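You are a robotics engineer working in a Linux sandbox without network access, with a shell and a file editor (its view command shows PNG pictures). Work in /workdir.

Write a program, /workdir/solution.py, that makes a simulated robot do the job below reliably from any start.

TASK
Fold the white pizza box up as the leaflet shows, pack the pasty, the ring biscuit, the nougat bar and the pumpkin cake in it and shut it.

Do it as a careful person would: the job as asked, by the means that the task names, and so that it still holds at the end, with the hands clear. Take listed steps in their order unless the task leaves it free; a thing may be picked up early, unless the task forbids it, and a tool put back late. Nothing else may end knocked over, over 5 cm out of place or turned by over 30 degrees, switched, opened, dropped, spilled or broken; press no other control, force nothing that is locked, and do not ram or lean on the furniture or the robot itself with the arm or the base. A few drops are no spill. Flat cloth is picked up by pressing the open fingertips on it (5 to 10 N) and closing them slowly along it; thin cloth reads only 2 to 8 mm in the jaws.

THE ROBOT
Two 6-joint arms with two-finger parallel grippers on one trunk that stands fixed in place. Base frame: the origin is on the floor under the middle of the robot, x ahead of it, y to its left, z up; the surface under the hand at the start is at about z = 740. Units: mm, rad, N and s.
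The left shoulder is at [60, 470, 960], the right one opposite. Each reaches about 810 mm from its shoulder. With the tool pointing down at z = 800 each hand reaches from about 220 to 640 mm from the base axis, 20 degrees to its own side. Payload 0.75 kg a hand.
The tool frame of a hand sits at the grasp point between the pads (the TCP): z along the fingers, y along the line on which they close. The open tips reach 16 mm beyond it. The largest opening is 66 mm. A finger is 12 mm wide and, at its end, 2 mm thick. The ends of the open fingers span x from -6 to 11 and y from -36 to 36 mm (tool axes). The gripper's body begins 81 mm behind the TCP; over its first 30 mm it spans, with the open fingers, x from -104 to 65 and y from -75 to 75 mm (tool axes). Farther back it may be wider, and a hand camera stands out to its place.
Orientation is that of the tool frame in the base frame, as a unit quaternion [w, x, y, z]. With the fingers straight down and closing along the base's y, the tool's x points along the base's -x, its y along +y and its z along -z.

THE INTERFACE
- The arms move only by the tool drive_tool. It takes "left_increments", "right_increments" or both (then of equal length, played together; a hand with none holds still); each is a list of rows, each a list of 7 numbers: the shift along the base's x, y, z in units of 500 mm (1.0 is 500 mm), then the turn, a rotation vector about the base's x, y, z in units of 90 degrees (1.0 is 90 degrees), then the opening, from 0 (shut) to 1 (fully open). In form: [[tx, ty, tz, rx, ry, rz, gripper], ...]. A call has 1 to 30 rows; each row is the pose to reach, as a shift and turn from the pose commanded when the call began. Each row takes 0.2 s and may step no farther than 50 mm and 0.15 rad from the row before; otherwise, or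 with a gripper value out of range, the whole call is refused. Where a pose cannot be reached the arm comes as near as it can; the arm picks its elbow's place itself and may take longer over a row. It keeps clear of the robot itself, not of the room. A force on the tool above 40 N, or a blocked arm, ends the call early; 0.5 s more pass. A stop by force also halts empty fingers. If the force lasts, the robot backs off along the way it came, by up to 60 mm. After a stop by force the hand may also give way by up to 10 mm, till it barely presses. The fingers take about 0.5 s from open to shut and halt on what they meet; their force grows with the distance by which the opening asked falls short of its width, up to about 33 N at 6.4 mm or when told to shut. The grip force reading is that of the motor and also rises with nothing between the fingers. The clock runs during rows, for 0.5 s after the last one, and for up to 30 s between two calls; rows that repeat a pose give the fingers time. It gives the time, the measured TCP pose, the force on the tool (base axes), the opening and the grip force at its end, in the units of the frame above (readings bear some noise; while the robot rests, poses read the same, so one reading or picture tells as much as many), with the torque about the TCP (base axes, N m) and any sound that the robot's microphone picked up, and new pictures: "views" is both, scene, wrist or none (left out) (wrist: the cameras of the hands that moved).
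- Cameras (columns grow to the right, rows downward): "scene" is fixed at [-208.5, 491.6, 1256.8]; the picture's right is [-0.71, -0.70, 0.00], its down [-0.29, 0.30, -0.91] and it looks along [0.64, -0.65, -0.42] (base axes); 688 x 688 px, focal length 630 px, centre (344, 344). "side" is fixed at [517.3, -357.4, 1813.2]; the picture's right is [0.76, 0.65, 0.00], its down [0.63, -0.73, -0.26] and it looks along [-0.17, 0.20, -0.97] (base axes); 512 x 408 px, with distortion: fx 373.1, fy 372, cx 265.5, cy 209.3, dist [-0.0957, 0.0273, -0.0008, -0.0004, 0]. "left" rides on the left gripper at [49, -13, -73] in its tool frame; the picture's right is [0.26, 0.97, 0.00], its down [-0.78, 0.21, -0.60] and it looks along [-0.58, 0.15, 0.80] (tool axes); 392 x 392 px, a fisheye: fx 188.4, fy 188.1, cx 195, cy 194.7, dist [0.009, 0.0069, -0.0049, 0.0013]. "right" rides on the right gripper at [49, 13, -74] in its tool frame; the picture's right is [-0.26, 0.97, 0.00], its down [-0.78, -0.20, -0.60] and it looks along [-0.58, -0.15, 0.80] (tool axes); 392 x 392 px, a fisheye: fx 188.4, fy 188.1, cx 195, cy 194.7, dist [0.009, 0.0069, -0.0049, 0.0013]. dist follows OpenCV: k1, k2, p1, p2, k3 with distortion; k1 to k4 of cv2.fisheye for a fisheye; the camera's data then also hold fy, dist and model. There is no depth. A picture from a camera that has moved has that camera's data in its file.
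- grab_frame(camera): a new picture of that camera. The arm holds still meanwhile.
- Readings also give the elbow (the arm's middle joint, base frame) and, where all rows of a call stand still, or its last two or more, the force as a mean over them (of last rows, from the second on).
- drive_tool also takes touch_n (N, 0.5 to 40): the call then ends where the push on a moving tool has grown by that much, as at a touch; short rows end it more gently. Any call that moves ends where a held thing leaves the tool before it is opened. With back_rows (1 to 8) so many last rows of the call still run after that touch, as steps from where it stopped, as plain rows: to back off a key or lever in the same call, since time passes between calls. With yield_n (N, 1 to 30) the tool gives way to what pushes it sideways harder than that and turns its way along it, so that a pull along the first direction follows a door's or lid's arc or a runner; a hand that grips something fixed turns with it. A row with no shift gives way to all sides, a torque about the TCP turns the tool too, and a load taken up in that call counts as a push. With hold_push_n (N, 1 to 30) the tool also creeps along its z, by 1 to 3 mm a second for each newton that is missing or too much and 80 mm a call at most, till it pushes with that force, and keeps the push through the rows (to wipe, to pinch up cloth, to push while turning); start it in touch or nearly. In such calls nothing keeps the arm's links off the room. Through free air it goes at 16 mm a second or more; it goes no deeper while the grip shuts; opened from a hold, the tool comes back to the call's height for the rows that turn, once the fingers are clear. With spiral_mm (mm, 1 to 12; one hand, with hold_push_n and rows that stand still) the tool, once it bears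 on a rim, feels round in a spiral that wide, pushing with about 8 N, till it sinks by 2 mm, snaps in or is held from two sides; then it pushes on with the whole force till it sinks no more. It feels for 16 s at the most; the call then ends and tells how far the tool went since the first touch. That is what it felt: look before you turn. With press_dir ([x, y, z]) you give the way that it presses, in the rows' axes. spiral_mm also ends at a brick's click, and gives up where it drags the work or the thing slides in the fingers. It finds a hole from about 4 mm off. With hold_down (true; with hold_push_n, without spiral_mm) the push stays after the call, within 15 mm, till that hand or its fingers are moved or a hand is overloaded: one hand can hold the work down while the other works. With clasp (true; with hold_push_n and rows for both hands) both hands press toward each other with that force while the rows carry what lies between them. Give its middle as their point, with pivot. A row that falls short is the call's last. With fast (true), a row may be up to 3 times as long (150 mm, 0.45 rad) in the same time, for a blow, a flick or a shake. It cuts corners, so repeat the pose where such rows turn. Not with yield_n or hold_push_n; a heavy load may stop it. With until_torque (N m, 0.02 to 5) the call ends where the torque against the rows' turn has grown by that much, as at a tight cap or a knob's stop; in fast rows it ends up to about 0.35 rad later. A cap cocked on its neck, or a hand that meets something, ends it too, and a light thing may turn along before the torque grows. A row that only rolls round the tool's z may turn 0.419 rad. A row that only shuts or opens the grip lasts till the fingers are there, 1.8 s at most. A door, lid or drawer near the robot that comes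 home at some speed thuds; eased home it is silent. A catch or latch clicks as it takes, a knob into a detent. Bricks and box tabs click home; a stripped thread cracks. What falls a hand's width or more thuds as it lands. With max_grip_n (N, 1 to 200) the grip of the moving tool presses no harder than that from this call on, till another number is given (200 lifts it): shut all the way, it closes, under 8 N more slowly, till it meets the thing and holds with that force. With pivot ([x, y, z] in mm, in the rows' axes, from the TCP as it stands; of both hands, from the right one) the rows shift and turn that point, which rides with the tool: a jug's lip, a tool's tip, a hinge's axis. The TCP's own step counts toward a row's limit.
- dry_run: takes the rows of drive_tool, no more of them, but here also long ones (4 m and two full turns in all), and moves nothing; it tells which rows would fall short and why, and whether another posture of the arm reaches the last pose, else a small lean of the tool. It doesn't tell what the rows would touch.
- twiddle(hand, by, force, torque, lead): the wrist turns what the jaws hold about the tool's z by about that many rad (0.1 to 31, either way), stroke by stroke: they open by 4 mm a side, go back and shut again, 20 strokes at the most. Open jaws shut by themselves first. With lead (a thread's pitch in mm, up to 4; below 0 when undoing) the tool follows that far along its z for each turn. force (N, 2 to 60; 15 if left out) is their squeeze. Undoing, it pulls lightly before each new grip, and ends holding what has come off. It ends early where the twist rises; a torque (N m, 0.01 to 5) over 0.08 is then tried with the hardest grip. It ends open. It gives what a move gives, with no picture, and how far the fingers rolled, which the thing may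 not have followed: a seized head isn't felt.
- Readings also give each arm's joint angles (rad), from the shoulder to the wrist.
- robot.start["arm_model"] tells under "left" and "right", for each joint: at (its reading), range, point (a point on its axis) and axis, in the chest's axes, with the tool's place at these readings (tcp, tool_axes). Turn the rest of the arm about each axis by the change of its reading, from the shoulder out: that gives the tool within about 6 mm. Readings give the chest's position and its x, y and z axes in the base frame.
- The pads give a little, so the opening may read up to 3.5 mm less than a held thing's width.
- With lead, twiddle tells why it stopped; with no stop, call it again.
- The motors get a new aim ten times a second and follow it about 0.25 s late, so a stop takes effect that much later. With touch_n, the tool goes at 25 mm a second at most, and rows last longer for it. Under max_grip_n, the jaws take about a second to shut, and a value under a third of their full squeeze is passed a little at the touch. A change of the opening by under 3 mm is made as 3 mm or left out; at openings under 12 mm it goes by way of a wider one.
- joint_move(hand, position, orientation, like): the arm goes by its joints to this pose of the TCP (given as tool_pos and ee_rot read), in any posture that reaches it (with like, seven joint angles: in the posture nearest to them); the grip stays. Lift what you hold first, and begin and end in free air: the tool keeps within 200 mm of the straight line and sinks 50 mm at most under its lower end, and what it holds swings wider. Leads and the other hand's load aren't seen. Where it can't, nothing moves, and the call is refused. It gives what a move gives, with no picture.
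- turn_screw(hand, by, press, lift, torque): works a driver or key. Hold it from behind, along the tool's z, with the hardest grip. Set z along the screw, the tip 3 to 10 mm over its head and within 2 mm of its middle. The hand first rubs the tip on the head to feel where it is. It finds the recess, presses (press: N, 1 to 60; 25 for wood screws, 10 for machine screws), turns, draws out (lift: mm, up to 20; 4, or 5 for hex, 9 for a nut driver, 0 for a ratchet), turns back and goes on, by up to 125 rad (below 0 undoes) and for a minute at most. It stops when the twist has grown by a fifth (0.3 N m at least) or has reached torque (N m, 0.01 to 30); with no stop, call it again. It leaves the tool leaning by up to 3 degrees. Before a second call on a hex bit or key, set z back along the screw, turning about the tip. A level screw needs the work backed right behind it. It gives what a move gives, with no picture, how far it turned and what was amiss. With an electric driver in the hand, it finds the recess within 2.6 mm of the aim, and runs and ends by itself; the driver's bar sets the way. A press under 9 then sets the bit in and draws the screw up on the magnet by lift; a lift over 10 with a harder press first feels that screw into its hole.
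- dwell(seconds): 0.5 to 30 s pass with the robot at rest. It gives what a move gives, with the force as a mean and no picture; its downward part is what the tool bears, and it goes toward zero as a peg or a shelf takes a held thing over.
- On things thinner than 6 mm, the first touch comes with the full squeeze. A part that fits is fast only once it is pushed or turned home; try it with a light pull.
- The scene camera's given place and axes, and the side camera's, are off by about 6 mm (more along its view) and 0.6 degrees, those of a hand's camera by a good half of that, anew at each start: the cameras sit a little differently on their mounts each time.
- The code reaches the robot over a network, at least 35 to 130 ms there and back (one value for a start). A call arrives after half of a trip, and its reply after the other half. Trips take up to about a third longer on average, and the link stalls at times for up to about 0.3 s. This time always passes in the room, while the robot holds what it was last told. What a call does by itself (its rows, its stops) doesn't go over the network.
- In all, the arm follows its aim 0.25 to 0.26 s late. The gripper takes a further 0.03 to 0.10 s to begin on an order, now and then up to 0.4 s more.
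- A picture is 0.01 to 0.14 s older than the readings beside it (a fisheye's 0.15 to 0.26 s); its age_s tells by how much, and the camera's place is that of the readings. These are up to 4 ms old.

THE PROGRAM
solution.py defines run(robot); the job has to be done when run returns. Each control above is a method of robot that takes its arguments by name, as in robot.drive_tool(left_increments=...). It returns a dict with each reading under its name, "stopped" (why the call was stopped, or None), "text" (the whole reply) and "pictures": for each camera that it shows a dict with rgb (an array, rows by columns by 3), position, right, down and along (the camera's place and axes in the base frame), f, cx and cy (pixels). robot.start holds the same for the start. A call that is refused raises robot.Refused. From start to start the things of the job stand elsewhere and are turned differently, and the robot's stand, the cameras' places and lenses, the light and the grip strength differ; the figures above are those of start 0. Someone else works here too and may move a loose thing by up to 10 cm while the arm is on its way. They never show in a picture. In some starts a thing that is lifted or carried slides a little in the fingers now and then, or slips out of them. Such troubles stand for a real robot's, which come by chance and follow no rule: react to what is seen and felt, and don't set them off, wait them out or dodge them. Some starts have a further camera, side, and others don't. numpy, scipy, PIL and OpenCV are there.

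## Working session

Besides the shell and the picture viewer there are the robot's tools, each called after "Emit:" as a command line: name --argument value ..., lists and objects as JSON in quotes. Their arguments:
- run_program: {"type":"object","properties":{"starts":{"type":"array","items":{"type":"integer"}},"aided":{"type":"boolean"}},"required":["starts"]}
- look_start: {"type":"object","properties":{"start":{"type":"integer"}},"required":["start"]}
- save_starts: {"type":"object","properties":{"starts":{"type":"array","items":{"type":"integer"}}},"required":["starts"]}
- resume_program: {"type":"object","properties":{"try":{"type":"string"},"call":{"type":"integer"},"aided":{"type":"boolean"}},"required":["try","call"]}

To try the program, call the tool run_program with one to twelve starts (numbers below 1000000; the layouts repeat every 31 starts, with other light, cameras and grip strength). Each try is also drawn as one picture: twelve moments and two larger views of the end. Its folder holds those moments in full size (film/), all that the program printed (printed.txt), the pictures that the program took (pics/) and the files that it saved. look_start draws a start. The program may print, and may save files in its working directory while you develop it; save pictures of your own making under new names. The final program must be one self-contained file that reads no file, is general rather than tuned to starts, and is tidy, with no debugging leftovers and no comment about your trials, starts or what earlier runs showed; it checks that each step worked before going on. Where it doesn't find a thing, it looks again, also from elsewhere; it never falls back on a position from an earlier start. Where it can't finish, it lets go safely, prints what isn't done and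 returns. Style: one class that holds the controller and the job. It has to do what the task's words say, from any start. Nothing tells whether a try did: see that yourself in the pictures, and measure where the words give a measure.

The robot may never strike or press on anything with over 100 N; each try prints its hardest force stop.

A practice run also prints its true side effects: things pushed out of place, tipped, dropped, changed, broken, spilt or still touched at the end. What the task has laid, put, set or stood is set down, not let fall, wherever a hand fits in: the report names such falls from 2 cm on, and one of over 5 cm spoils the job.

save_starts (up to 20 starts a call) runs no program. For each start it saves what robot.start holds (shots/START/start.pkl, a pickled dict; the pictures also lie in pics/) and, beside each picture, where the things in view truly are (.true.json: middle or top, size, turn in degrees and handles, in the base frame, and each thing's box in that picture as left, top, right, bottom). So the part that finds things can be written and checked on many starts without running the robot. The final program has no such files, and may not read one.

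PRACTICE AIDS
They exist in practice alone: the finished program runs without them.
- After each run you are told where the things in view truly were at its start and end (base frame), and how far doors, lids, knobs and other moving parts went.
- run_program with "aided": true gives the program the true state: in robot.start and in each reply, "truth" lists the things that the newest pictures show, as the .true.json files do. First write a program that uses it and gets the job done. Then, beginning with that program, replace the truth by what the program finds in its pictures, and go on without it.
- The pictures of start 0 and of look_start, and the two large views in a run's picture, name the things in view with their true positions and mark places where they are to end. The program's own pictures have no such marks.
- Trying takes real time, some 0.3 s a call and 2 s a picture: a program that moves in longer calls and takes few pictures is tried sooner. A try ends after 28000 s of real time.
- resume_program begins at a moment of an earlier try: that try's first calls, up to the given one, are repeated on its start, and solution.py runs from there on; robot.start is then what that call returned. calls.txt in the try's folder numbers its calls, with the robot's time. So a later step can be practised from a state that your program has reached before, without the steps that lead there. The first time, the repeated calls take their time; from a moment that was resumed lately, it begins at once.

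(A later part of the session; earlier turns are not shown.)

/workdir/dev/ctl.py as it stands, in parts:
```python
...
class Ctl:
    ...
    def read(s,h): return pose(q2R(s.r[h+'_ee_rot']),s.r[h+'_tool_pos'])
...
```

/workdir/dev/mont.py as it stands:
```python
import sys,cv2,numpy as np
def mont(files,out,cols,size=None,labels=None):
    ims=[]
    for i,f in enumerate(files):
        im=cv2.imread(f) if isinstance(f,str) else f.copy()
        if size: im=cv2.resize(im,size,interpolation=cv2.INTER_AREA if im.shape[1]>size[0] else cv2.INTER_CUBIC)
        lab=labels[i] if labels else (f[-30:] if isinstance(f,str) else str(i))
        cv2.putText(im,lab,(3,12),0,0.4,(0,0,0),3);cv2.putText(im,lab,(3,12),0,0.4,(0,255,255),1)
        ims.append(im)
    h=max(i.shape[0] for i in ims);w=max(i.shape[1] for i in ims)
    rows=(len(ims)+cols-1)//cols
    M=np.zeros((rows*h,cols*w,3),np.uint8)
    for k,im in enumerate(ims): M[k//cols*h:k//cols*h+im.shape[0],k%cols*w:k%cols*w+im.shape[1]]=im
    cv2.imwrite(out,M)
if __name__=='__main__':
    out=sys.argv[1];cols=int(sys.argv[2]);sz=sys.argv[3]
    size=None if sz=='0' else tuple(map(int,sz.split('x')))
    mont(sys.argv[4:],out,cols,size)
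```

```bash
cd /workdir; ls; ls dev runs; cat dev/base.py
```

```text
dev
pics
runs
shots
solution.py
start0
dev:
__pycache__
base.py
cam.py
ctl.py
exp.py
geo.py
id_004_start1.pkl
id_004_start4.pkl
kin.py
l1.png
m2.png
m3.png
mont.py
show.py
summ.py
t1.py
t2.py
t3.py

runs:
003_start1
004_start1
004_start4
005_start1
006_start1
007_start1
008_start1
009_start1
010_start1
011_start1
012_start1
013_start1
014_start1
015_start1
016_start1
017_start1
017_start13
018_start1
019_start1
020_start1
import numpy as np, cv2
from scipy.spatial.transform import Rotation as Rot
from scipy.optimize import least_squares
from scipy.ndimage import map_coordinates
np.set_printoptions(precision=2,suppress=True,linewidth=200)
TABLE=740.
SIGN={'left':-1,'right':1}
SHOULDER={'left':np.array([60,470,960.]),'right':np.array([60,-470,960.])}
RANGE=np.array([[-3.054,3.054],[-1.815,1.2217],[0.035,3.106],[-3.054,3.054],[-1.832,2.199],[-3.054,3.054]])
def rx(a): c,s=np.cos(a),np.sin(a); return np.array([[1,0,0],[0,c,-s],[0,s,c]])
def ry(a): c,s=np.cos(a),np.sin(a); return np.array([[c,0,s],[0,1,0],[-s,0,c]])
def rz(a): c,s=np.cos(a),np.sin(a); return np.array([[c,-s,0],[s,c,0],[0,0,1]])
def rexp(v): return cv2.Rodrigues(np.asarray(v,float))[0]
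def rlog(R): return Rot.from_matrix(R).as_rotvec()
def q2R(q): return Rot.from_quat([q[1],q[2],q[3],q[0]]).as_matrix()
def pose(R=np.eye(3),p=(0,0,0)):
    T=np.eye(4);T[:3,:3]=R;T[:3,3]=p;return T
def inv(T): return pose(T[:3,:3].T,-T[:3,:3].T@T[:3,3])
def app(T,P): return np.asarray(P,float)@T[:3,:3].T+T[:3,3]
def unit(v): v=np.asarray(v,float); return v/np.linalg.norm(v,axis=-1,keepdims=True)
def blend(A,B,s): return pose(rexp(rlog(B[:3,:3]@A[:3,:3].T)*s)@A[:3,:3],A[:3,3]+(B[:3,3]-A[:3,3])*s)
DOWN=np.diag([-1.,1,-1])
rad=np.radians; deg=np.degrees
def fk(h,q,full=False):
    s=SIGN[h];R1=rz(s*q[0]);R2=R1@ry(q[1]);R3=R2@ry(q[2]);R4=R3@rz(s*q[3]);R5=R4@ry(q[4]);R6=R5@rz(s*q[5])
    e=SHOULDER[h]+R2@[59.55,0,300];w=e+R3[:,2]*300;T=pose(R6,w+R5[:,2]*199.7)
    if full:
        return T,np.array([SHOULDER[h],SHOULDER[h],e,w,w,w]),np.array([s*R1[:,2],R1[:,1],R1[:,1],s*R3[:,2],R4[:,1],s*R5[:,2]])
    return T
def jac(h,q):
    T,P,A=fk(h,q,True); return np.vstack([np.cross(A,T[:3,3]-P).T,A.T])
def ik(h,T):
    s=SIGN[h];w=T[:3,3]-T[:3,2]*199.7-SHOULDER[h];a=np.arctan2(w[1],w[0]);r=np.hypot(w[0],w[1]);d=np.linalg.norm(w)
    L=np.hypot(59.55,300);off=np.arctan2(59.55,300)
    if d>=L+300: return None
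    q2=np.arctan2(r,w[2])-np.arccos((L*L+d*d-9e4)/(2*L*d))-off
    q3=np.pi-np.arccos((L*L+9e4-d*d)/(600*L))+off
    M=(rz(a)@ry(q2+q3)).T@T[:3,:3]
    return np.array([s*a,q2,q3,s*np.arctan2(M[1,2],M[0,2]),np.arccos(np.clip(M[2,2],-1,1)),s*np.arctan2(M[2,1],-M[2,0])])
# ---------------- cameras
def campose(c): return pose(np.array([c['right'],c['down'],c['along']],float).T,c['position'])
def ortho(T):
    u,_,v=np.linalg.svd(T[:3,:3]); return pose(u@v,T[:3,3])
def pix(c,X):
    m=c.get('model'); fy=c.get('fy',c['f'])
    if m=='fisheye':
        r=np.hypot(X[...,0],X[...,1])+1e-9; t=np.minimum(np.arctan2(r,X[...,2]),1.5); k=c['dist']; t2=t*t
        s=t*(1+t2*(k[0]+t2*(k[1]+t2*(k[2]+t2*k[3]))))/r; x,y=X[...,0]*s,X[...,1]*s
    else:
        z=np.maximum(X[...,2],1.);x,y=X[...,0]/z,X[...,1]/z
        if m:
            k1,k2,p1,p2,k3=c['dist']; r2=np.minimum(x*x+y*y,1.5); s=1+r2*(k1+r2*(k2+r2*k3))
            x,y=x*s+2*p1*x*y+p2*(r2+2*x*x),y*s+p1*(r2+2*y*y)+2*p2*x*y
    return np.stack([c['f']*x+c['cx'],fy*y+c['cy']],-1)
def rays(c,px):
    px=np.asarray(px,float);x=(px[...,0]-c['cx'])/c['f'];y=(px[...,1]-c['cy'])/c.get('fy',c['f'])
    if c.get('model')=='fisheye':
        r=np.hypot(x,y)+1e-9;t=r.copy();k=c['dist']
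        for _ in range(6): t2=t*t;t=r/(1+t2*(k[0]+t2*(k[1]+t2*(k[2]+t2*k[3]))))
        return np.stack([x/r*np.sin(t),y/r*np.sin(t),np.cos(t)],-1)
    X=np.stack([x,y,np.ones_like(x)],-1)
    if c.get('model'):
        for _ in range(8): X[...,:2]+=(px-pix(c,X))/c['f']
    return unit(X)
# ---------------- box
def _mir(P): return [(-u,v) for u,v in P][::-1]
SU,FV,H=91.3,95.6,50.8
_side=[(SU,-92.8),(142.1,-92.8),(142.1,92.8),(SU,92.8)]
_fear=[(94,92.8),(140.6,92.8),(140.6,132.5),(129.5,153.2),(94,153.2)]
_bear=[(94,-92.8),(94,-149.2),(129.5,-149.2),(140.6,-128.5),(140.6,-92.8)]
_wing=[(87.1,-151),(87.1,-322.5),(131,-305),(131,-197.4),(124.5,-183.5),(115,-169.5),(103,-157.5)]
PANELS={ # name: parent, hinge point, hinge axis, outline (ccw seen from above when flat)
 'base':(None,(0,0),(1,0),[(-SU,-FV),(SU,-FV),(SU,FV),(-SU,FV)]),
 'left side':('base',(SU,0),(0,-1),_side),
 'right side':('base',(-SU,0),(0,1),_mir(_side)),
 'left front ear':('left side',(117,92.8),(1,0),_fear),
 'right front ear':('right side',(-117,92.8),(1,0),_mir(_fear)),
 'left back ear':('left side',(117,-92.8),(-1,0),_bear),
 'right back ear':('right side',(-117,-92.8),(-1,0),_mir(_bear)),
 'front wall':('base',(0,FV),(1,0),[(-92.3,FV),(92.3,FV),(92.3,146.3),(-92.3,146.3)]),
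 'wall top':('front wall',(0,146.3),(1,0),[(-89.4,146.3),(89.4,146.3),(89.4,152),(-89.4,152)]),
 'inner wall':('wall top',(0,152),(1,0),[(-89.4,152),(89.4,152),(85.8,201.8),(-85.8,201.8)]),
 'back wall':('base',(0,-FV),(-1,0),[(-92.3,-146.3),(92.3,-146.3),(92.3,-FV),(-92.3,-FV)]),
 'lid':('back wall',(0,-146.3),(-1,0),[(-87.1,-329),(87.1,-329),(87.1,-146.3),(-87.1,-146.3)]),
 'left lid wing':('lid',(87.1,-237),(0,-1),_wing),
 'right lid wing':('lid',(-87.1,-237),(0,1),_mir(_wing)),
 'lid flap':('lid',(0,-329),(-1,0),[(-71.6,-371),(71.6,-371),(83,-329),(-83,-329)]),
}
NAMES=list(PANELS)
def panel_poses(ang):
    out={'base':np.eye(4)}
    for n,(par,p,a,_) in PANELS.items():
        if par:
            R=rexp(np.array([a[0],a[1],0.])*rad(ang.get(n,0.)));p=np.array([p[0],p[1],1.])
            out[n]=out[par]@pose(R,p-R@p)
    return out
def draw(c,Tcb,ang,scale=2,im=None,col=(255,0,0)):
    if im is None: im=cv2.resize(np.ascontiguousarray(c['rgb'][:,:,::-1]),None,fx=scale,fy=scale,interpolation=cv2.INTER_CUBIC)
    PP=panel_poses(ang)
    for n in NAMES:
        P=np.array(PANELS[n][3],float);Q=np.vstack([np.linspace(P[i],P[(i+1)%len(P)],12) for i in range(len(P))])
        X=app(Tcb@PP[n],np.c_[Q,np.full(len(Q),1.)])
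        cv2.polylines(im,[np.int32(((pix(c,X)+.5)*scale-.5)*8)],True,col,1,cv2.LINE_AA,3)
    return im
def inside(poly,Q,m=0.):
    P=np.array(poly,float);d=unit(np.roll(P,-1,0)-P);n=np.c_[d[:,1],-d[:,0]]
    return ((Q[:,None,:]-P)*n).sum(-1).max(1)<m
def outline(step=5.):
    pts=[];nrm=[]
    for n in NAMES:
        P=np.array(PANELS[n][3],float)
        for a,b in zip(P,np.roll(P,-1,0)):
            L=np.linalg.norm(b-a);k=max(int(L/step),1);d=(b-a)/L
            for s in (np.arange(k)+.5)/k: pts.append(a+(b-a)*s);nrm.append([d[1],-d[0]])
    pts=np.array(pts);nrm=np.array(nrm);ok=np.ones(len(pts),bool)
    for n in NAMES:
        for k in(1,5,9): ok&=~inside(PANELS[n][3],pts+k*nrm,.5)
    return pts[ok],nrm[ok]
OUT,OUTN=outline()
def sample(im,px): return map_coordinates(im,[px[...,1],px[...,0]],order=1,mode='nearest')
def infield(c,px,m=6):
    h,w=c['rgb'].shape[:2];ok=(px[...,0]>m)&(px[...,0]<w-1-m)&(px[...,1]>m)&(px[...,1]<h-1-m)
    if c.get('model')=='fisheye': ok&=np.hypot(px[...,0]-c['cx'],px[...,1]-c['cy'])<205-m
    return ok
def fit_flat(c,Tcb,ranges=(14,8,4,3),sig=(15,.08),verbose=False,pts=None):
    """refine camera<-box pose on the flat blank's outline"""
    im=c['rgb'].astype(np.float32);B=cv2.GaussianBlur(im[:,:,2],(0,0),.7);Rd=cv2.GaussianBlur(im[:,:,0],(0,0),.7)
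    O,N=(OUT,OUTN) if pts is None else pts
    T0=Tcb.copy();x=np.zeros(6)
    def TT(x): return pose(rexp(x[3:]),x[:3])@T0
    for rg in ranges:
        T=TT(x);eye=inv(T)[:3,3];facing=((eye[:2]-O)*N).sum(1)>0
        P=np.c_[O,np.full(len(O),1.7)];px=pix(c,app(T,P));pt=pix(c,app(T,P+np.c_[-N[:,1],N[:,0],0*N[:,0]]))-px;pn=pix(c,app(T,P+np.c_[N,0*N[:,0]]))-px
        n=unit(np.c_[pt[:,1],-pt[:,0]]);n*=np.sign((n*pn).sum(1))[:,None]
        s=np.arange(-rg-3,rg+3.01,.5);L=px[:,None]+n[:,None]*s[None,:,None];b=sample(B,L);r=sample(Rd,L)
        g=(b[:,:-4]-b[:,4:]);g[:,:4]=0;g[:,-4:]=0
        ok_=(r[:,8:]>.45*r[:,:-8])
        g[:,2:-2]*=ok_
        k=np.argmax(g*(1-.3*np.abs(s[2:-2])/rg),1);i=np.arange(len(k));k=np.clip(k,4,g.shape[1]-5)
        gg=(b[:,:-4]-b[:,4:]);w=np.stack([np.maximum(gg[i,k+j]-.4*gg[i,k],0) for j in range(-3,4)],1)
        off=s[k+2]+(w*np.arange(-3,4)*.5).sum(1)/(w.sum(1)+1e-6)
        tgt=px+n*off[:,None];ok=(g[i,k]>20)&infield(c,tgt)
        if ok.sum()<10: return None,0,0
        def res(x): return np.r_[((pix(c,app(TT(x),P[ok]))-tgt[ok])*n[ok]).sum(1),x[:3]/sig[0]*.5,x[3:]/sig[1]*.5]
        sol=least_squares(res,x,loss='cauchy',f_scale=max(rg/6,.5),x_scale=[1,1,1,.005,.005,.005]);x=sol.x
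    e=sol.fun[:-6];good=np.abs(e)<1
    if verbose: return TT(x),good.sum(),np.std(e[good]),(np.where(ok)[0],e,np.linalg.norm(pn,axis=1)[ok],facing[ok])
    return TT(x),good.sum(),np.std(e[good])
def load(path):
    import json
    d=json.load(open(path[:-4]+'.json')); d['rgb']=cv2.imread(path)[:,:,::-1].copy()
    for k in('position','right','down','along'): d[k]=np.array(d[k],float)
    return d
def true_box(T):
    b=T['white pizza box'];a=rad(b['yaw']-180)
    if 'white pizza box inner wall' in T and abs(T['white pizza box inner wall']['centre'][2]-741)<1 and 'white pizza box back wall' in T:
        d=np.array(T['white pizza box inner wall']['pivot'][:2])-T['white pizza box back wall']['pivot'][:2];a=np.arctan2(d[1],d[0])-np.pi/2
    return pose(rz(a),[b['centre'][0],b['centre'][1],TABLE])
```

```bash
cd /workdir; cat dev/ctl.py; cat dev/exp.py; cat solution.py; cat dev/show.py
```

```text
from base import *
import pickle,time,sys
BAND=np.array([3.5,9.5,9,4,5.5,3])*1e-3;SAG=np.array([0,55,23,80,85,0])*1e-3
CAL1=dict(off=np.array([11.79,7.78,4.59,-39.82,-19.5,-25.99])*1e-3,base=pose(rexp(np.array([-3.13,-6.98,3.9])*1e-3),[3.72,-1.43,-.72]),tool=pose(rexp(np.array([-.81,-2.35,-.97])*1e-3),[2.9,3.76,.31]))
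CAL0=dict(off=np.zeros(6),base=np.eye(4),tool=np.eye(4))
OUTF=None
def say(*a):
    global OUTF
    if OUTF is None: OUTF=open('out.txt','w')
    print(*a,file=OUTF,flush=True)
class Ctl:
    def __init__(s,robot,cal=None,state=None):
        Ctl.last=s;s.robot=robot;s.r=dict(robot.start);s.truth={};s.log=[];s.note(robot.start)
        s.cal={'left':CAL0,'right':cal or CAL0}
        s.cmd={h:s.read(h) for h in SIGN};s.g={h:s.r[h+'_finger_gap'] for h in SIGN}
        s.n=0;s.states={};s.lean={h:np.zeros(6) for h in SIGN};s.bias={h:np.zeros(6) for h in SIGN}
        if s.r['t']==0:
            for h in ('right',):
                p=s.cmd[h][:3,3]+[0,0,10];s.call('joint_move',hand=h,position=list(p),orientation=[0,0,1,0]);s.cmd[h]=pose(DOWN,p)
        s.aim={h:s.tcp(h) for h in SIGN}
        if state:
            d=pickle.load(open(f'/workdir/runs/{state[0]}/states.pkl','rb'))[state[1]];s.__dict__.update(d);s.note(robot.start)
    def call(s,name,**k):
        r=getattr(s.robot,name)(**k);s.note(r);s.n+=1;return r
    def mark(s,tag):
        s.states[s.n]=pickle.loads(pickle.dumps({k:getattr(s,k) for k in('cmd','g','n','lean','bias','aim','truth','r','cal')}));say('MARK',tag,s.n);s.save()
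    def note(s,r):
        s.r.update({k:v for k,v in r.items() if k!='pictures'})
        for t in r.get('truth',[]): s.truth[t['name']]=t
    def read(s,h): return pose(q2R(s.r[h+'_ee_rot']),s.r[h+'_tool_pos'])
    def q(s,h):
        q=np.delete(s.r[h+'_joint angles'],2);J=jac(h,q)[:3]
        return q+J.T@np.linalg.solve(J@J.T+np.eye(3)*400,np.array(s.r[h+'_tool_pos'])-fk(h,q)[:3,3])
    def tcp(s,h): return s.cal[h]['base']@fk(h,s.q(h)+s.cal[h]['off'])
    def solve(s,h,T):
        q=ik(h,inv(s.cal[h]['base'])@T)
        if q is None: raise RuntimeError('out of reach')
        q=q-s.cal[h]['off']
        if (q<RANGE[:,0]+.03).any() or (q>RANGE[:,1]-.03).any(): raise RuntimeError(f'limit {q}')
        return q
    def rows(s,h,Ts,gs):
        C=s.cmd[h];return [list((T[:3,3]-C[:3,3])/500)+list(rlog(T[:3,:3]@C[:3,:3].T)/(np.pi/2))+[float(np.clip(g/66,0,1))] for T,g in zip(Ts,gs)]
    def raw(s,h,Ts,gs=None,**k):
        gs=[s.g[h]]*len(Ts) if gs is None else gs
        A=s.cmd[h];TT=[];GG=[]
        for T,g in zip(Ts,gs):
            n=int(max(np.linalg.norm(T[:3,3]-A[:3,3])/45,np.linalg.norm(rlog(T[:3,:3]@A[:3,:3].T))/.14))+1
            TT+=[blend(A,T,i/n) for i in range(1,n+1)];GG+=[g]*n;A=T
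        Ts,gs=TT,GG
        for i in range(0,len(Ts),30):
            r=s.call('drive_tool',**{h+'_increments':s.rows(h,Ts[i:i+30],gs[i:i+30])},**k)
            s.cmd[h]=Ts[i:i+30][-1];s.g[h]=gs[i:i+30][-1]
            s.log.append(dict(kind='move',h=h,path=Ts[i:i+30],q=s.q(h),force=r[h+'_force'],torque=r[h+'_wrist_torque'],k=k))
            if r['stopped']:
                say('STOP',r['stopped'])
                if 'commanded pose is now' in r['stopped']: s.cmd[h]=s.read(h)
                break
        for l in r['text'].split('\n'):
            if 'sound' in l or 'hear' in l or 'microphone' in l: say('SOUND',l)
        return r
    def play(s,h,Ts,gs=None,push=None,fresh=True,rest=True,learn=False,**k):
        """follow true TCP poses with dead-band feed-forward; push = force (N, base axes) per row"""
        prev=s.q(h) if fresh else s.solve(h,s.aim[h]);out=[];run=np.zeros(6)
        for i,T in enumerate(Ts):
            q=s.solve(h,T);d=q-prev;prev=q
            s.lean[h]=np.clip(s.lean[h]+d/.0012,-1,1);run=np.where(run*d<0,0,run)+d
            F,P,A=fk(h,q,True);lever=(np.cross((F[:3,3]+P[3])/2-P,[0,0,-1])*A).sum(1)/1000
            band=BAND+[0,.023*lever[1],0,0,0,0];qc=q-SAG*lever+s.bias[h]
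            if push is not None:
                f=np.asarray(push,float);f=f[i] if f.ndim>1 else f
                qc=qc+jac(h,q)[:3].T@f/1000/STIFF;band=band*.7
            out.append(fk(h,qc+band*s.lean[h]))
        s.aim[h]=Ts[-1]
        if rest and push is None:
            out+=[out[-1],fk(h,qc+band*s.lean[h]*.3)];s.lean[h]*=.3
            if gs is not None: gs=list(gs)+[gs[-1]]*2
        r=s.raw(h,out,gs,**k)
        if learn: s.bias[h]+=np.clip(q-s.q(h),-.01,.01)*.6*(np.abs(run)>.002)
        return r
    def settle(s,h,T,tol=1.):
        for _ in range(3):
            if np.linalg.norm(s.tcp(h)[:2,3]-T[:2,3])<tol: break
            s.play(h,[T],learn=True)
    def line(s,h,T,g=None,step=25,astep=.09,hold=0,**k):
        C=s.tcp(h) if k.get('fresh',True) else s.aim[h];n=int(max(np.linalg.norm(T[:3,3]-C[:3,3])/step,np.linalg.norm(rlog(T[:3,:3]@C[:3,:3].T))/astep))+1
        g=s.g[h] if g is None else g
        return s.play(h,[blend(C,T,i/n) for i in range(1,n+1)]+[T]*hold,[g]*(n+hold),**k)
    def joints(s,h,T,g=None,**k):
        q0=s.q(h);q1=s.solve(h,T);F=lambda t:s.cal[h]['base']@fk(h,q0+(q1-q0)*t+s.cal[h]['off'])
        P=[F(t) for t in np.linspace(0,1,21)]
        n=int(20*max(max(np.linalg.norm(a[:3,3]-b[:3,3])/28,np.linalg.norm(rlog(a[:3,:3]@b[:3,:3].T))/.1) for a,b in zip(P,P[1:])))+1
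        return s.play(h,[F(i/n) for i in range(1,n+1)],[s.g[h] if g is None else g]*n,**k)
    def pic(s,cam,tag=''):
        c=s.call('grab_frame',camera=cam)['pictures'][cam]
        s.log.append(dict(kind='pic',cam=cam,c=c,tag=tag,read={h:s.read(h) for h in SIGN},tcp={h:s.tcp(h) for h in SIGN},q={h:s.q(h) for h in SIGN},cmd=dict(s.cmd),gap={h:s.r[h+'_finger_gap'] for h in SIGN},truth=dict(s.truth),force={h:s.r[h+'_force'] for h in SIGN},cal=s.cal))
        return c
    def angles(s): return {n[16:]:t['now'] for n,t in s.truth.items() if 'now' in t}
    def save(s): pickle.dump(s.log,open('log.pkl','wb'));pickle.dump(s.states,open('states.pkl','wb'))
STIFF=np.array([150,210,210,100,150,100.])
def main(f):
    def run(robot):
        import traceback
        try: f(robot)
        except Exception: say(traceback.format_exc()[-700:])
        finally: Ctl.last.save()
    return run
from ctl import *
# crease frames in the box frame: x outward along the flat panel, z up
def K(u,v,deg_): return pose(rz(rad(deg_)),[u,v,0])
KL,KR,KF,KB=K(SU,0,0),K(-SU,0,180),K(0,FV,90),K(0,-FV,-90)
def hand(Kw,x,z,th,gap=0,y=0,flip=1,ref='mid'):
    """fingertip reference point at (x,y,z) of the crease frame; th: hand elevation (90 = upright, <90 leaning outward)"""
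    R=ry(-rad(th-90))@rz(rad(90*flip))@DOWN
    o={'mid':0,'in':flip,'out':-flip}[ref]*gap/2
    return Kw@pose(R,np.array([x,y,z])-R@[2.5,o,16])
class X(Ctl):
    h='right'
    def box(s): return true_box(s.truth)
    def st(s,tag,Kw=None,names=None,flip=1):
        h=s.h;g=s.r[h+'_finger_gap'];b=s.box();T=inv(b if Kw is None else Kw)@s.tcp(h);A=s.angles()
        t=s.truth['white pizza box']
        say(tag,'in',app(T,[2.5,flip*g/2,16]).round(1),'out',app(T,[2.5,-flip*g/2,16]).round(1),'gap',g,s.r[h+'_grip_force'],'F',s.r[h+'_force'],[A.get(n) for n in names or []],'box',t['centre'],t['yaw'],t['tilt'])
    def lift(s,Kw,L,flip=1,y=0,top=18,names=None):
        """pinch the panel's edge and roll the hand to raise it"""
        h=s.h;x=L+4-65;F=[0,0,-16]
        P=lambda z,th,g:hand(Kw,x,z,th,g,y,flip,'in')
        s.joints(h,P(70,89,66),66)
        s.line(h,P(10,89,66),66);s.line(h,P(6,89,66))
        s.line(h,P(2,89,66),step=2,push=F);s.st('down',Kw,names,flip)
        s.line(h,P(2,89,62),0,fresh=False,push=F,hold=3,max_grip_n=10);s.st('close',Kw,names,flip)
        a=-x;r=rad(top);g=a*np.cos(r)+np.sqrt(L**2-(a*np.sin(r))**2)
        s.line(h,P(2,90+top,g),0,fresh=False,astep=.03,step=3,push=F);s.st('roll',Kw,names,flip)
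        s.line(h,P(2,90+top,66),66,hold=2,push=F,fresh=False)
        s.line(h,P(10,90+top,66),66,step=5);s.st('up',Kw,names,flip)
    def arc(s,Kw,r,a0,a1,flip=1,y=0,g=0,z0=1,**k):
        n=int(abs(a1-a0)/4.5)+1
        return s.play(s.h,[hand(Kw,r*np.cos(rad(a)),z0+r*np.sin(rad(a)),a,0,y,flip) for a in np.linspace(a0,a1,n+1)[1:]],[g]*n,**k)
    def wall(s,Kf,L,flip=1,y=0,names=None,F0=17,clear=4,stages=None):
        h=s.h;Kw=s.box()@Kf;x=L+clear-65;F=[0,0,-F0]
        P=lambda z,th,g:hand(Kw,x,z,th,g,y,flip,'in')
        st=lambda t:s.st(t,s.box()@Kf,names,flip)
        gap=lambda:s.r[h+'_finger_gap']
        s.land(Kw,x,-1.3,flip,y,F0=F0);st('down')
        a=None;th=0;r0=-1.3
        for stage in stages:
            ge=62 if a is None else a+L*np.cos(rad(th))+L*np.sin(rad(th))*np.tan(rad(r0-6))
            s.line(h,P(2,90+r0,ge),0,fresh=False,push=F,hold=5,max_grip_n=stage[0][1]);st('close')
            if a is None: a=gap()-L
            g0=gap();al=np.arctan2(L*np.sin(rad(th)),a+L*np.cos(rad(th)))-rad(r0)
            D=lambda r:a*np.cos(al+rad(r))+np.sqrt(L**2-(a*np.sin(al+rad(r)))**2)
            G=lambda r:g0+(D(r)-D(r0))*np.cos(al)
            last=r0
            for top,sq in stage:
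                rs=np.linspace(last,top,int((top-last)/2.5)+2)[1:];last=top
                r=s.play(h,[P(2,90+r,G(r)) for r in rs],[0]*len(rs),fresh=False,push=F,max_grip_n=sq);st(f'roll{top} G{G(top):.1f}')
                if r['stopped'] or gap()<G(top)-12: return
            gs=np.linspace(gap(),66,4)[1:]
            s.play(h,[P(2,90+last,g) for g in gs],list(gs),fresh=False,push=F,max_grip_n=15,rest=False)
            r0=2;rs=np.linspace(last,r0,10)[1:]
            s.play(h,[P(2,90+r,66) for r in rs],[66]*len(rs),fresh=False,push=F);st('back')
            th=s.angles()[names[0]]
        s.ctx=(Kw,x,a)
    def squeeze(s,Kf,Kw,x,seq,flip=1,y=0,names=None,F0=17,start=(2,66)):
        h=s.h;F=[0,0,-F0];P=lambda z,th,g:hand(Kw,x,z,th,g,y,flip,'in')
        st=lambda t:s.st(t,s.box()@Kf,names,flip)
        lr,lg=start
        for r,g in seq:
            n=max(int(abs(lg-g)/3.2),int(abs(r-lr)/4),1);rs=np.linspace(lr,r,n+1)[1:];gs=np.linspace(lg,g,n+1)[1:];lr,lg=r,g
            s.play(h,[P(2,90+r,g) for r,g in zip(rs,gs)],list(gs),fresh=False,push=F,max_grip_n=12);st(f'fold{r},{g}')
    def seq(s,Kw,x,seq,start,flip=1,y=0,F0=15,**k):
        P=lambda z,th,g:hand(Kw,x,z,th,g,y,flip,'in');lr,lg=start;Ts=[];G=[]
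        for r,g in seq:
            n=max(int(abs(lg-g)/4),int(abs(r-lr)/5),1);rs=np.linspace(lr,r,n+1)[1:];gs=np.linspace(lg,g,n+1)[1:];lr,lg=r,g
            Ts+=[P(2,90+r,g) for r,g in zip(rs,gs)];G+=list(gs)
        return s.play(s.h,Ts,G,fresh=False,push=[0,0,-F0],**k)
    def land(s,Kw,x,r,flip=1,y=0,g=66,F0=15,high=75):
        P=lambda z:hand(Kw,x,z,90+r,g,y,flip,'in')
        s.joints(s.h,P(high),g);s.line(s.h,P(9),g,learn=True);s.settle(s.h,P(8))
        s.play(s.h,[P(5),P(2),P(.5),P(.5),P(2),P(2)],push=np.outer([0,0,0,0,.6,1],[0,0,-F0]))
    def leave(s,Kw,x,r,flip=1,y=0,g=66,high=75):
        s.line(s.h,hand(Kw,x,8,90+r,g,y,flip,'in'),g,step=3,rest=False);s.line(s.h,hand(Kw,x,high,90+r,g,y,flip,'in'),g)
    def full(s,Kf,L,flip,name,y=0,peak=165):
        N=[name];st=lambda t:s.st(t,s.box()@Kf,N,flip)
        s.ctx=None;s.wall(Kf,L,flip,y,names=N,F0=19,stages=[[(28,12)],[(35,9)],[(35,8)]])
        Kw,x,a=s.ctx
        s.seq(Kw,x,[(2,40),(5,26),(25,15),(48,9)],(2,66),flip,y,max_grip_n=14);st('over')
        s.seq(Kw,x,[(20,35),(2,60)],(48,9),flip,y);st('rel')
        s.leave(Kw,x,2,flip,y,60);st('left')
        if not peak: return
        s.flat(Kf,L,flip,name,y)
    def flat(s,Kf,L,flip,name,y=0):
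        N=[name];st=lambda t:s.st(t,s.box()@Kf,N,flip)
        Kw=s.box()@Kf;a=66-5-L*np.cos(rad(s.angles()[name]))-3;say('a',a)
        s.land(Kw,-a+1.5,2,flip,y);st('landed')
        l=(2,66)
        for p in [(35,55),(47,45),(50,35),(52,25),(52,18),(52,12)]:
            s.seq(Kw,-a+1.5,[p],l,flip,y,max_grip_n=25,F0=18);st(f'flat{p}');l=p
        s.pic('scene');s.call('dwell',seconds=15);st('held')
        s.seq(Kw,-a+1.5,[(45,45),(2,62)],l,flip,y);st('rel')
        s.leave(Kw,-a+1.5,2,flip,y,62);st('left')
    def carry(s,Kf,flip,goal,y=0):
        B=s.box();h=s.h;P=lambda B,z:hand(B@Kf,3,z,90,0,y,flip)
        s.joints(h,P(B,80),40);s.line(h,P(B,28),40);s.line(h,P(B,28),0,hold=5,max_grip_n=14,fresh=False)
        n=int(max(np.linalg.norm((goal-B)[:3,3])/8,np.linalg.norm(rlog(goal[:3,:3]@B[:3,:3].T))/.03))+1
        s.play(h,[P(blend(B,goal,i/n),28) for i in range(1,n+1)],[0]*n,fresh=False)
        s.line(h,P(goal,28),40,hold=2,fresh=False);s.line(h,P(goal,80),40);s.st('carried')
import sys; sys.path.insert(0,'/workdir/dev')
from exp import *
@main
def run(robot):
    c=X(robot,CAL1);h='right'
    c.full(KL,50.8,1,'left side');c.mark('left')
    c.carry(KL,1,pose(rz(rad(-3)),[405,-215,740]));c.mark('moved')
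    c.full(KR,50.8,-1,'right side');c.mark('right')
    c.pic('scene');c.pic('side')
import sys,glob,os,cv2; sys.path.insert(0,'/workdir/dev')
from mont import mont
# show.py run|last cam cols size [i,j,k|a:b]
run=sys.argv[1]
if run=='last': run=sorted(glob.glob('/workdir/runs/*'))[-1]
else: run=sorted(glob.glob('/workdir/runs/'+run+'*'))[-1]
if os.path.exists('/workdir/dev/m1.png'): os.remove('/workdir/dev/m1.png')
fs=sorted(f for c in sys.argv[2].split(',') for f in glob.glob(f'{run}/pics/*_{c}.png') if not os.path.basename(f).startswith('000'))
if len(sys.argv)>5:
    a=sys.argv[5]
    fs=fs[slice(*[int(x) if x else None for x in a.split(':')])] if ':' in a else [fs[int(i)] for i in a.split(',')]
z=int(sys.argv[4]);mont(fs,'/workdir/dev/m1.png',int(sys.argv[3]),(z,z),[os.path.basename(f)[:-4] for f in fs])
```

View /workdir/start0/pics/000_scene.png

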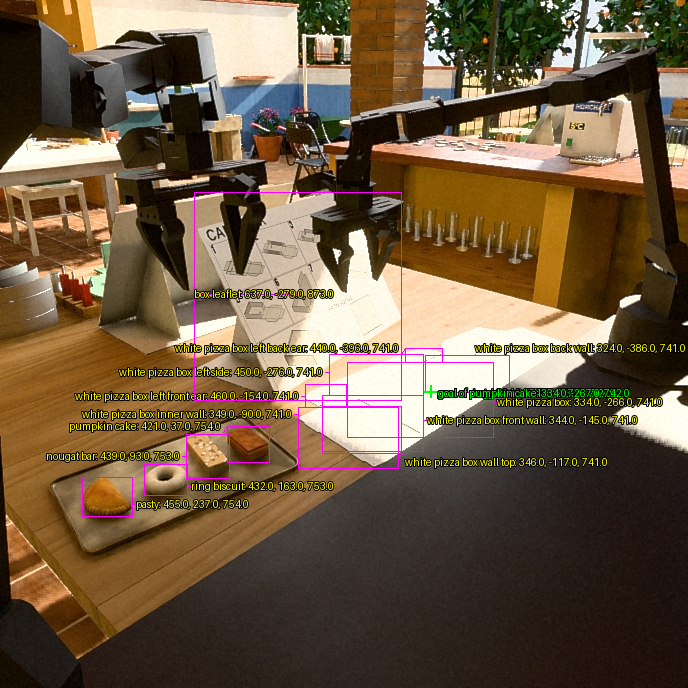

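```bash
cd /workdir; ls shots/1 shots/1/pics; ls runs/020_start1 runs/020_start1/pics; cat runs/020_start1/out.txt; python3 - <<'E'
import json
for s in range(31):
    import glob
    f=glob.glob(f'/workdir/shots/{s}/pics/*scene.true.json')
    if s==1: print(open(f[0]).read()[:3500])
E
```

```text
shots/1:
pics
start.pkl

shots/1/pics:
000_left.json
000_left.png
000_left.true.json
000_right.json
000_right.png
000_right.true.json
000_scene.json
000_scene.png
000_scene.true.json
000_side.json
000_side.png
000_side.true.json
runs/020_start1:
calls.txt
film
film.png
log.pkl
out.txt
pics
printed.txt
solution.py
states.pkl

runs/020_start1/pics:
000_left.json
000_left.png
000_right.json
000_right.png
000_scene.json
000_scene.png
000_side.json
000_side.png
down in [-9.9 -0.4  2.1] out [55.4 -0.2  0.3] gap 65.3 0.2 F [5.6, 2.8, 10.8] [0.0] box [368.0, -197.0, 741.0] 172.0 0
close in [-9.9 -0.3  2.1] out [50.3 -0.2  0.4] gap 60.2 10.5 F [6.6, 2.6, 15.1] [0.3] box [368.0, -197.0, 741.0] 172.0 0
roll28 G58.8 in [-8.7 -1.   2.9] out [21.7 -0.8 18.6] gap 34.2 0.0 F [0.7, 4.3, 10.2] [7.2] box [370.0, -198.0, 741.0] 172.0 0
Traceback (most recent call last):
  File "/workdir/dev/ctl.py", line 103, in run
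    try: f(robot)
         ~^^^^^^^
  File "solution.py", line 6, in run
    c.full(KL,50.8,1,'left side');c.mark('left')
    ~~~~~~^^^^^^^^^^^^^^^^^^^^^^^
  File "/workdir/dev/exp.py", line 79, in full
    Kw,x,a=s.ctx
    ^^^^^^
TypeError: cannot unpack non-iterable NoneType object

{"time_s": 0.0, "things": [{"name": "white pizza box", "centre": [369.0, -197.0, 741.0], "size": [182.0, 191.0, 2.0], "yaw": 172.0, "tilt": 0, "foot_top_z": [740.0, 742.0], "box": [232, 342, 415, 447]}, {"name": "pasty", "centre": [497.0, 80.0, 754.0], "size": [76.0, 40.0, 20.0], "yaw": -160.0, "tilt": 0, "foot_top_z": [744.0, 764.0], "box": [294, 266, 337, 290]}, {"name": "white pizza box inside", "top": [369.0, -199.0, 742.0], "size": [156.0, 156.0], "yaw": 172.0}, {"name": "ring biscuit", "centre": [487.0, 157.0, 753.0], "size": [55.0, 55.0, 18.0], "yaw": -164.0, "tilt": 0, "foot_top_z": [744.0, 762.0], "box": [279, 252, 312, 272]}, {"name": "nougat bar", "centre": [452.0, 218.0, 753.0], "size": [80.0, 30.0, 18.0], "yaw": -167.0, "tilt": 0, "foot_top_z": [744.0, 762.0], "box": [239, 240, 287, 266]}, {"name": "pumpkin cake", "centre": [446.0, 276.0, 754.0], "size": [60.0, 34.0, 20.0], "yaw": -162.0, "tilt": 0, "foot_top_z": [744.0, 764.0], "box": [229, 230, 267, 252]}, {"name": "white pizza box front wall", "centre": [385.0, -77.0, 741.0], "moves": "turns", "axis": [0.99, -0.14, 0.0], "pivot": [382.0, -102.0, 741.0], "now": -0.0, "shut_open": [90.0, 0.0], "box": [225, 325, 361, 363]}, {"name": "white pizza box wall top", "centre": [389.0, -49.0, 741.0], "moves": "turns", "axis": [0.99, -0.14, 0.0], "pivot": [389.0, -52.0, 741.0], "now": -0.0, "shut_open": [90.0, 0.0], "box": [227, 324, 348, 345]}, {"name": "white pizza box right front ear", "centre": [270.0, -61.0, 741.0], "handles": [[277.0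, -39.0, 741.0]], "moves": "turns", "axis": [0.99, -0.14, 0.0], "pivot": [265.0, -89.0, 741.0], "now": -0.0, "shut_open": [90.0, 0.0], "box": [192, 343, 231, 371]}, {"name": "white pizza box inner wall", "centre": [393.0, -22.0, 741.0], "handles": [[395.0, -5.0, 741.0]], "moves": "turns", "axis": [0.99, -0.14, 0.0], "pivot": [389.0, -47.0, 741.0], "now": 0.0, "shut_open": [90.0, 0.0], "box": [222, 309, 347, 344]}, {"name": "baking sheet", "centre": [470.0, 175.0, 744.0], "size": [170.0, 290.0, 8.0], "yaw": -164.0, "tilt": 0, "foot_top_z": [740.0, 748.0], "box": [196, 228, 374, 309]}, {"name": "white pizza box right side", "centre": [253.0, -181.0, 741.0], "moves": "turns", "axis": [0.14, 0.99, 0.0], "pivot": [278.0, -185.0, 741.0], "now": 0.0, "shut_open": [90.0, 0.0], "box": [195, 364, 265, 456]}, {"name": "white pizza box left front ear", "centre": [501.0, -92.0, 741.0], "handles": [[494.0, -68.0, 741.0]], "moves": "turns", "axis": [0.99, -0.14, 0.0], "pivot": [497.0, -121.0, 741.0], "now": -0.0, "shut_open": [90.0, 0.0], "box": [350, 319, 394, 342]}, {"name": "white pizza box left side", "centre": [484.0, -213.0, 741.0], "moves": "turns", "axis": [-0.14, -0.99, 0.0], "pivot": [459.0, -209.0, 741.0], "now": 0.0, "shut_open": [90.0, 0.0], "box": [363, 337, 452, 417]}, {"name": "white pizza box back wall", "centre": [352.0, -317.0, 741.0], "moves": "turns", "axis": [-0.99, 0.14, 0.0], "pivot": [356.0, -292.0, 741.0], "now": -0.0, "shut_open": [90.0, 0.0], "box": [265, 417, 432, 476]}, {"name": "white pizza box right back ear", "centre": [237.0, -301.0, 741.0], "handles": [[239.0, -322.0, 741.0]], "moves": "turns", "axis": [-0.99, 0.14, 0.0], "pivot": [240.0, -273.0, 741.0], "now": 0.0, "shut_open": [90.0, 0.0], "box": [222, 446, 274, 486]}]}
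```

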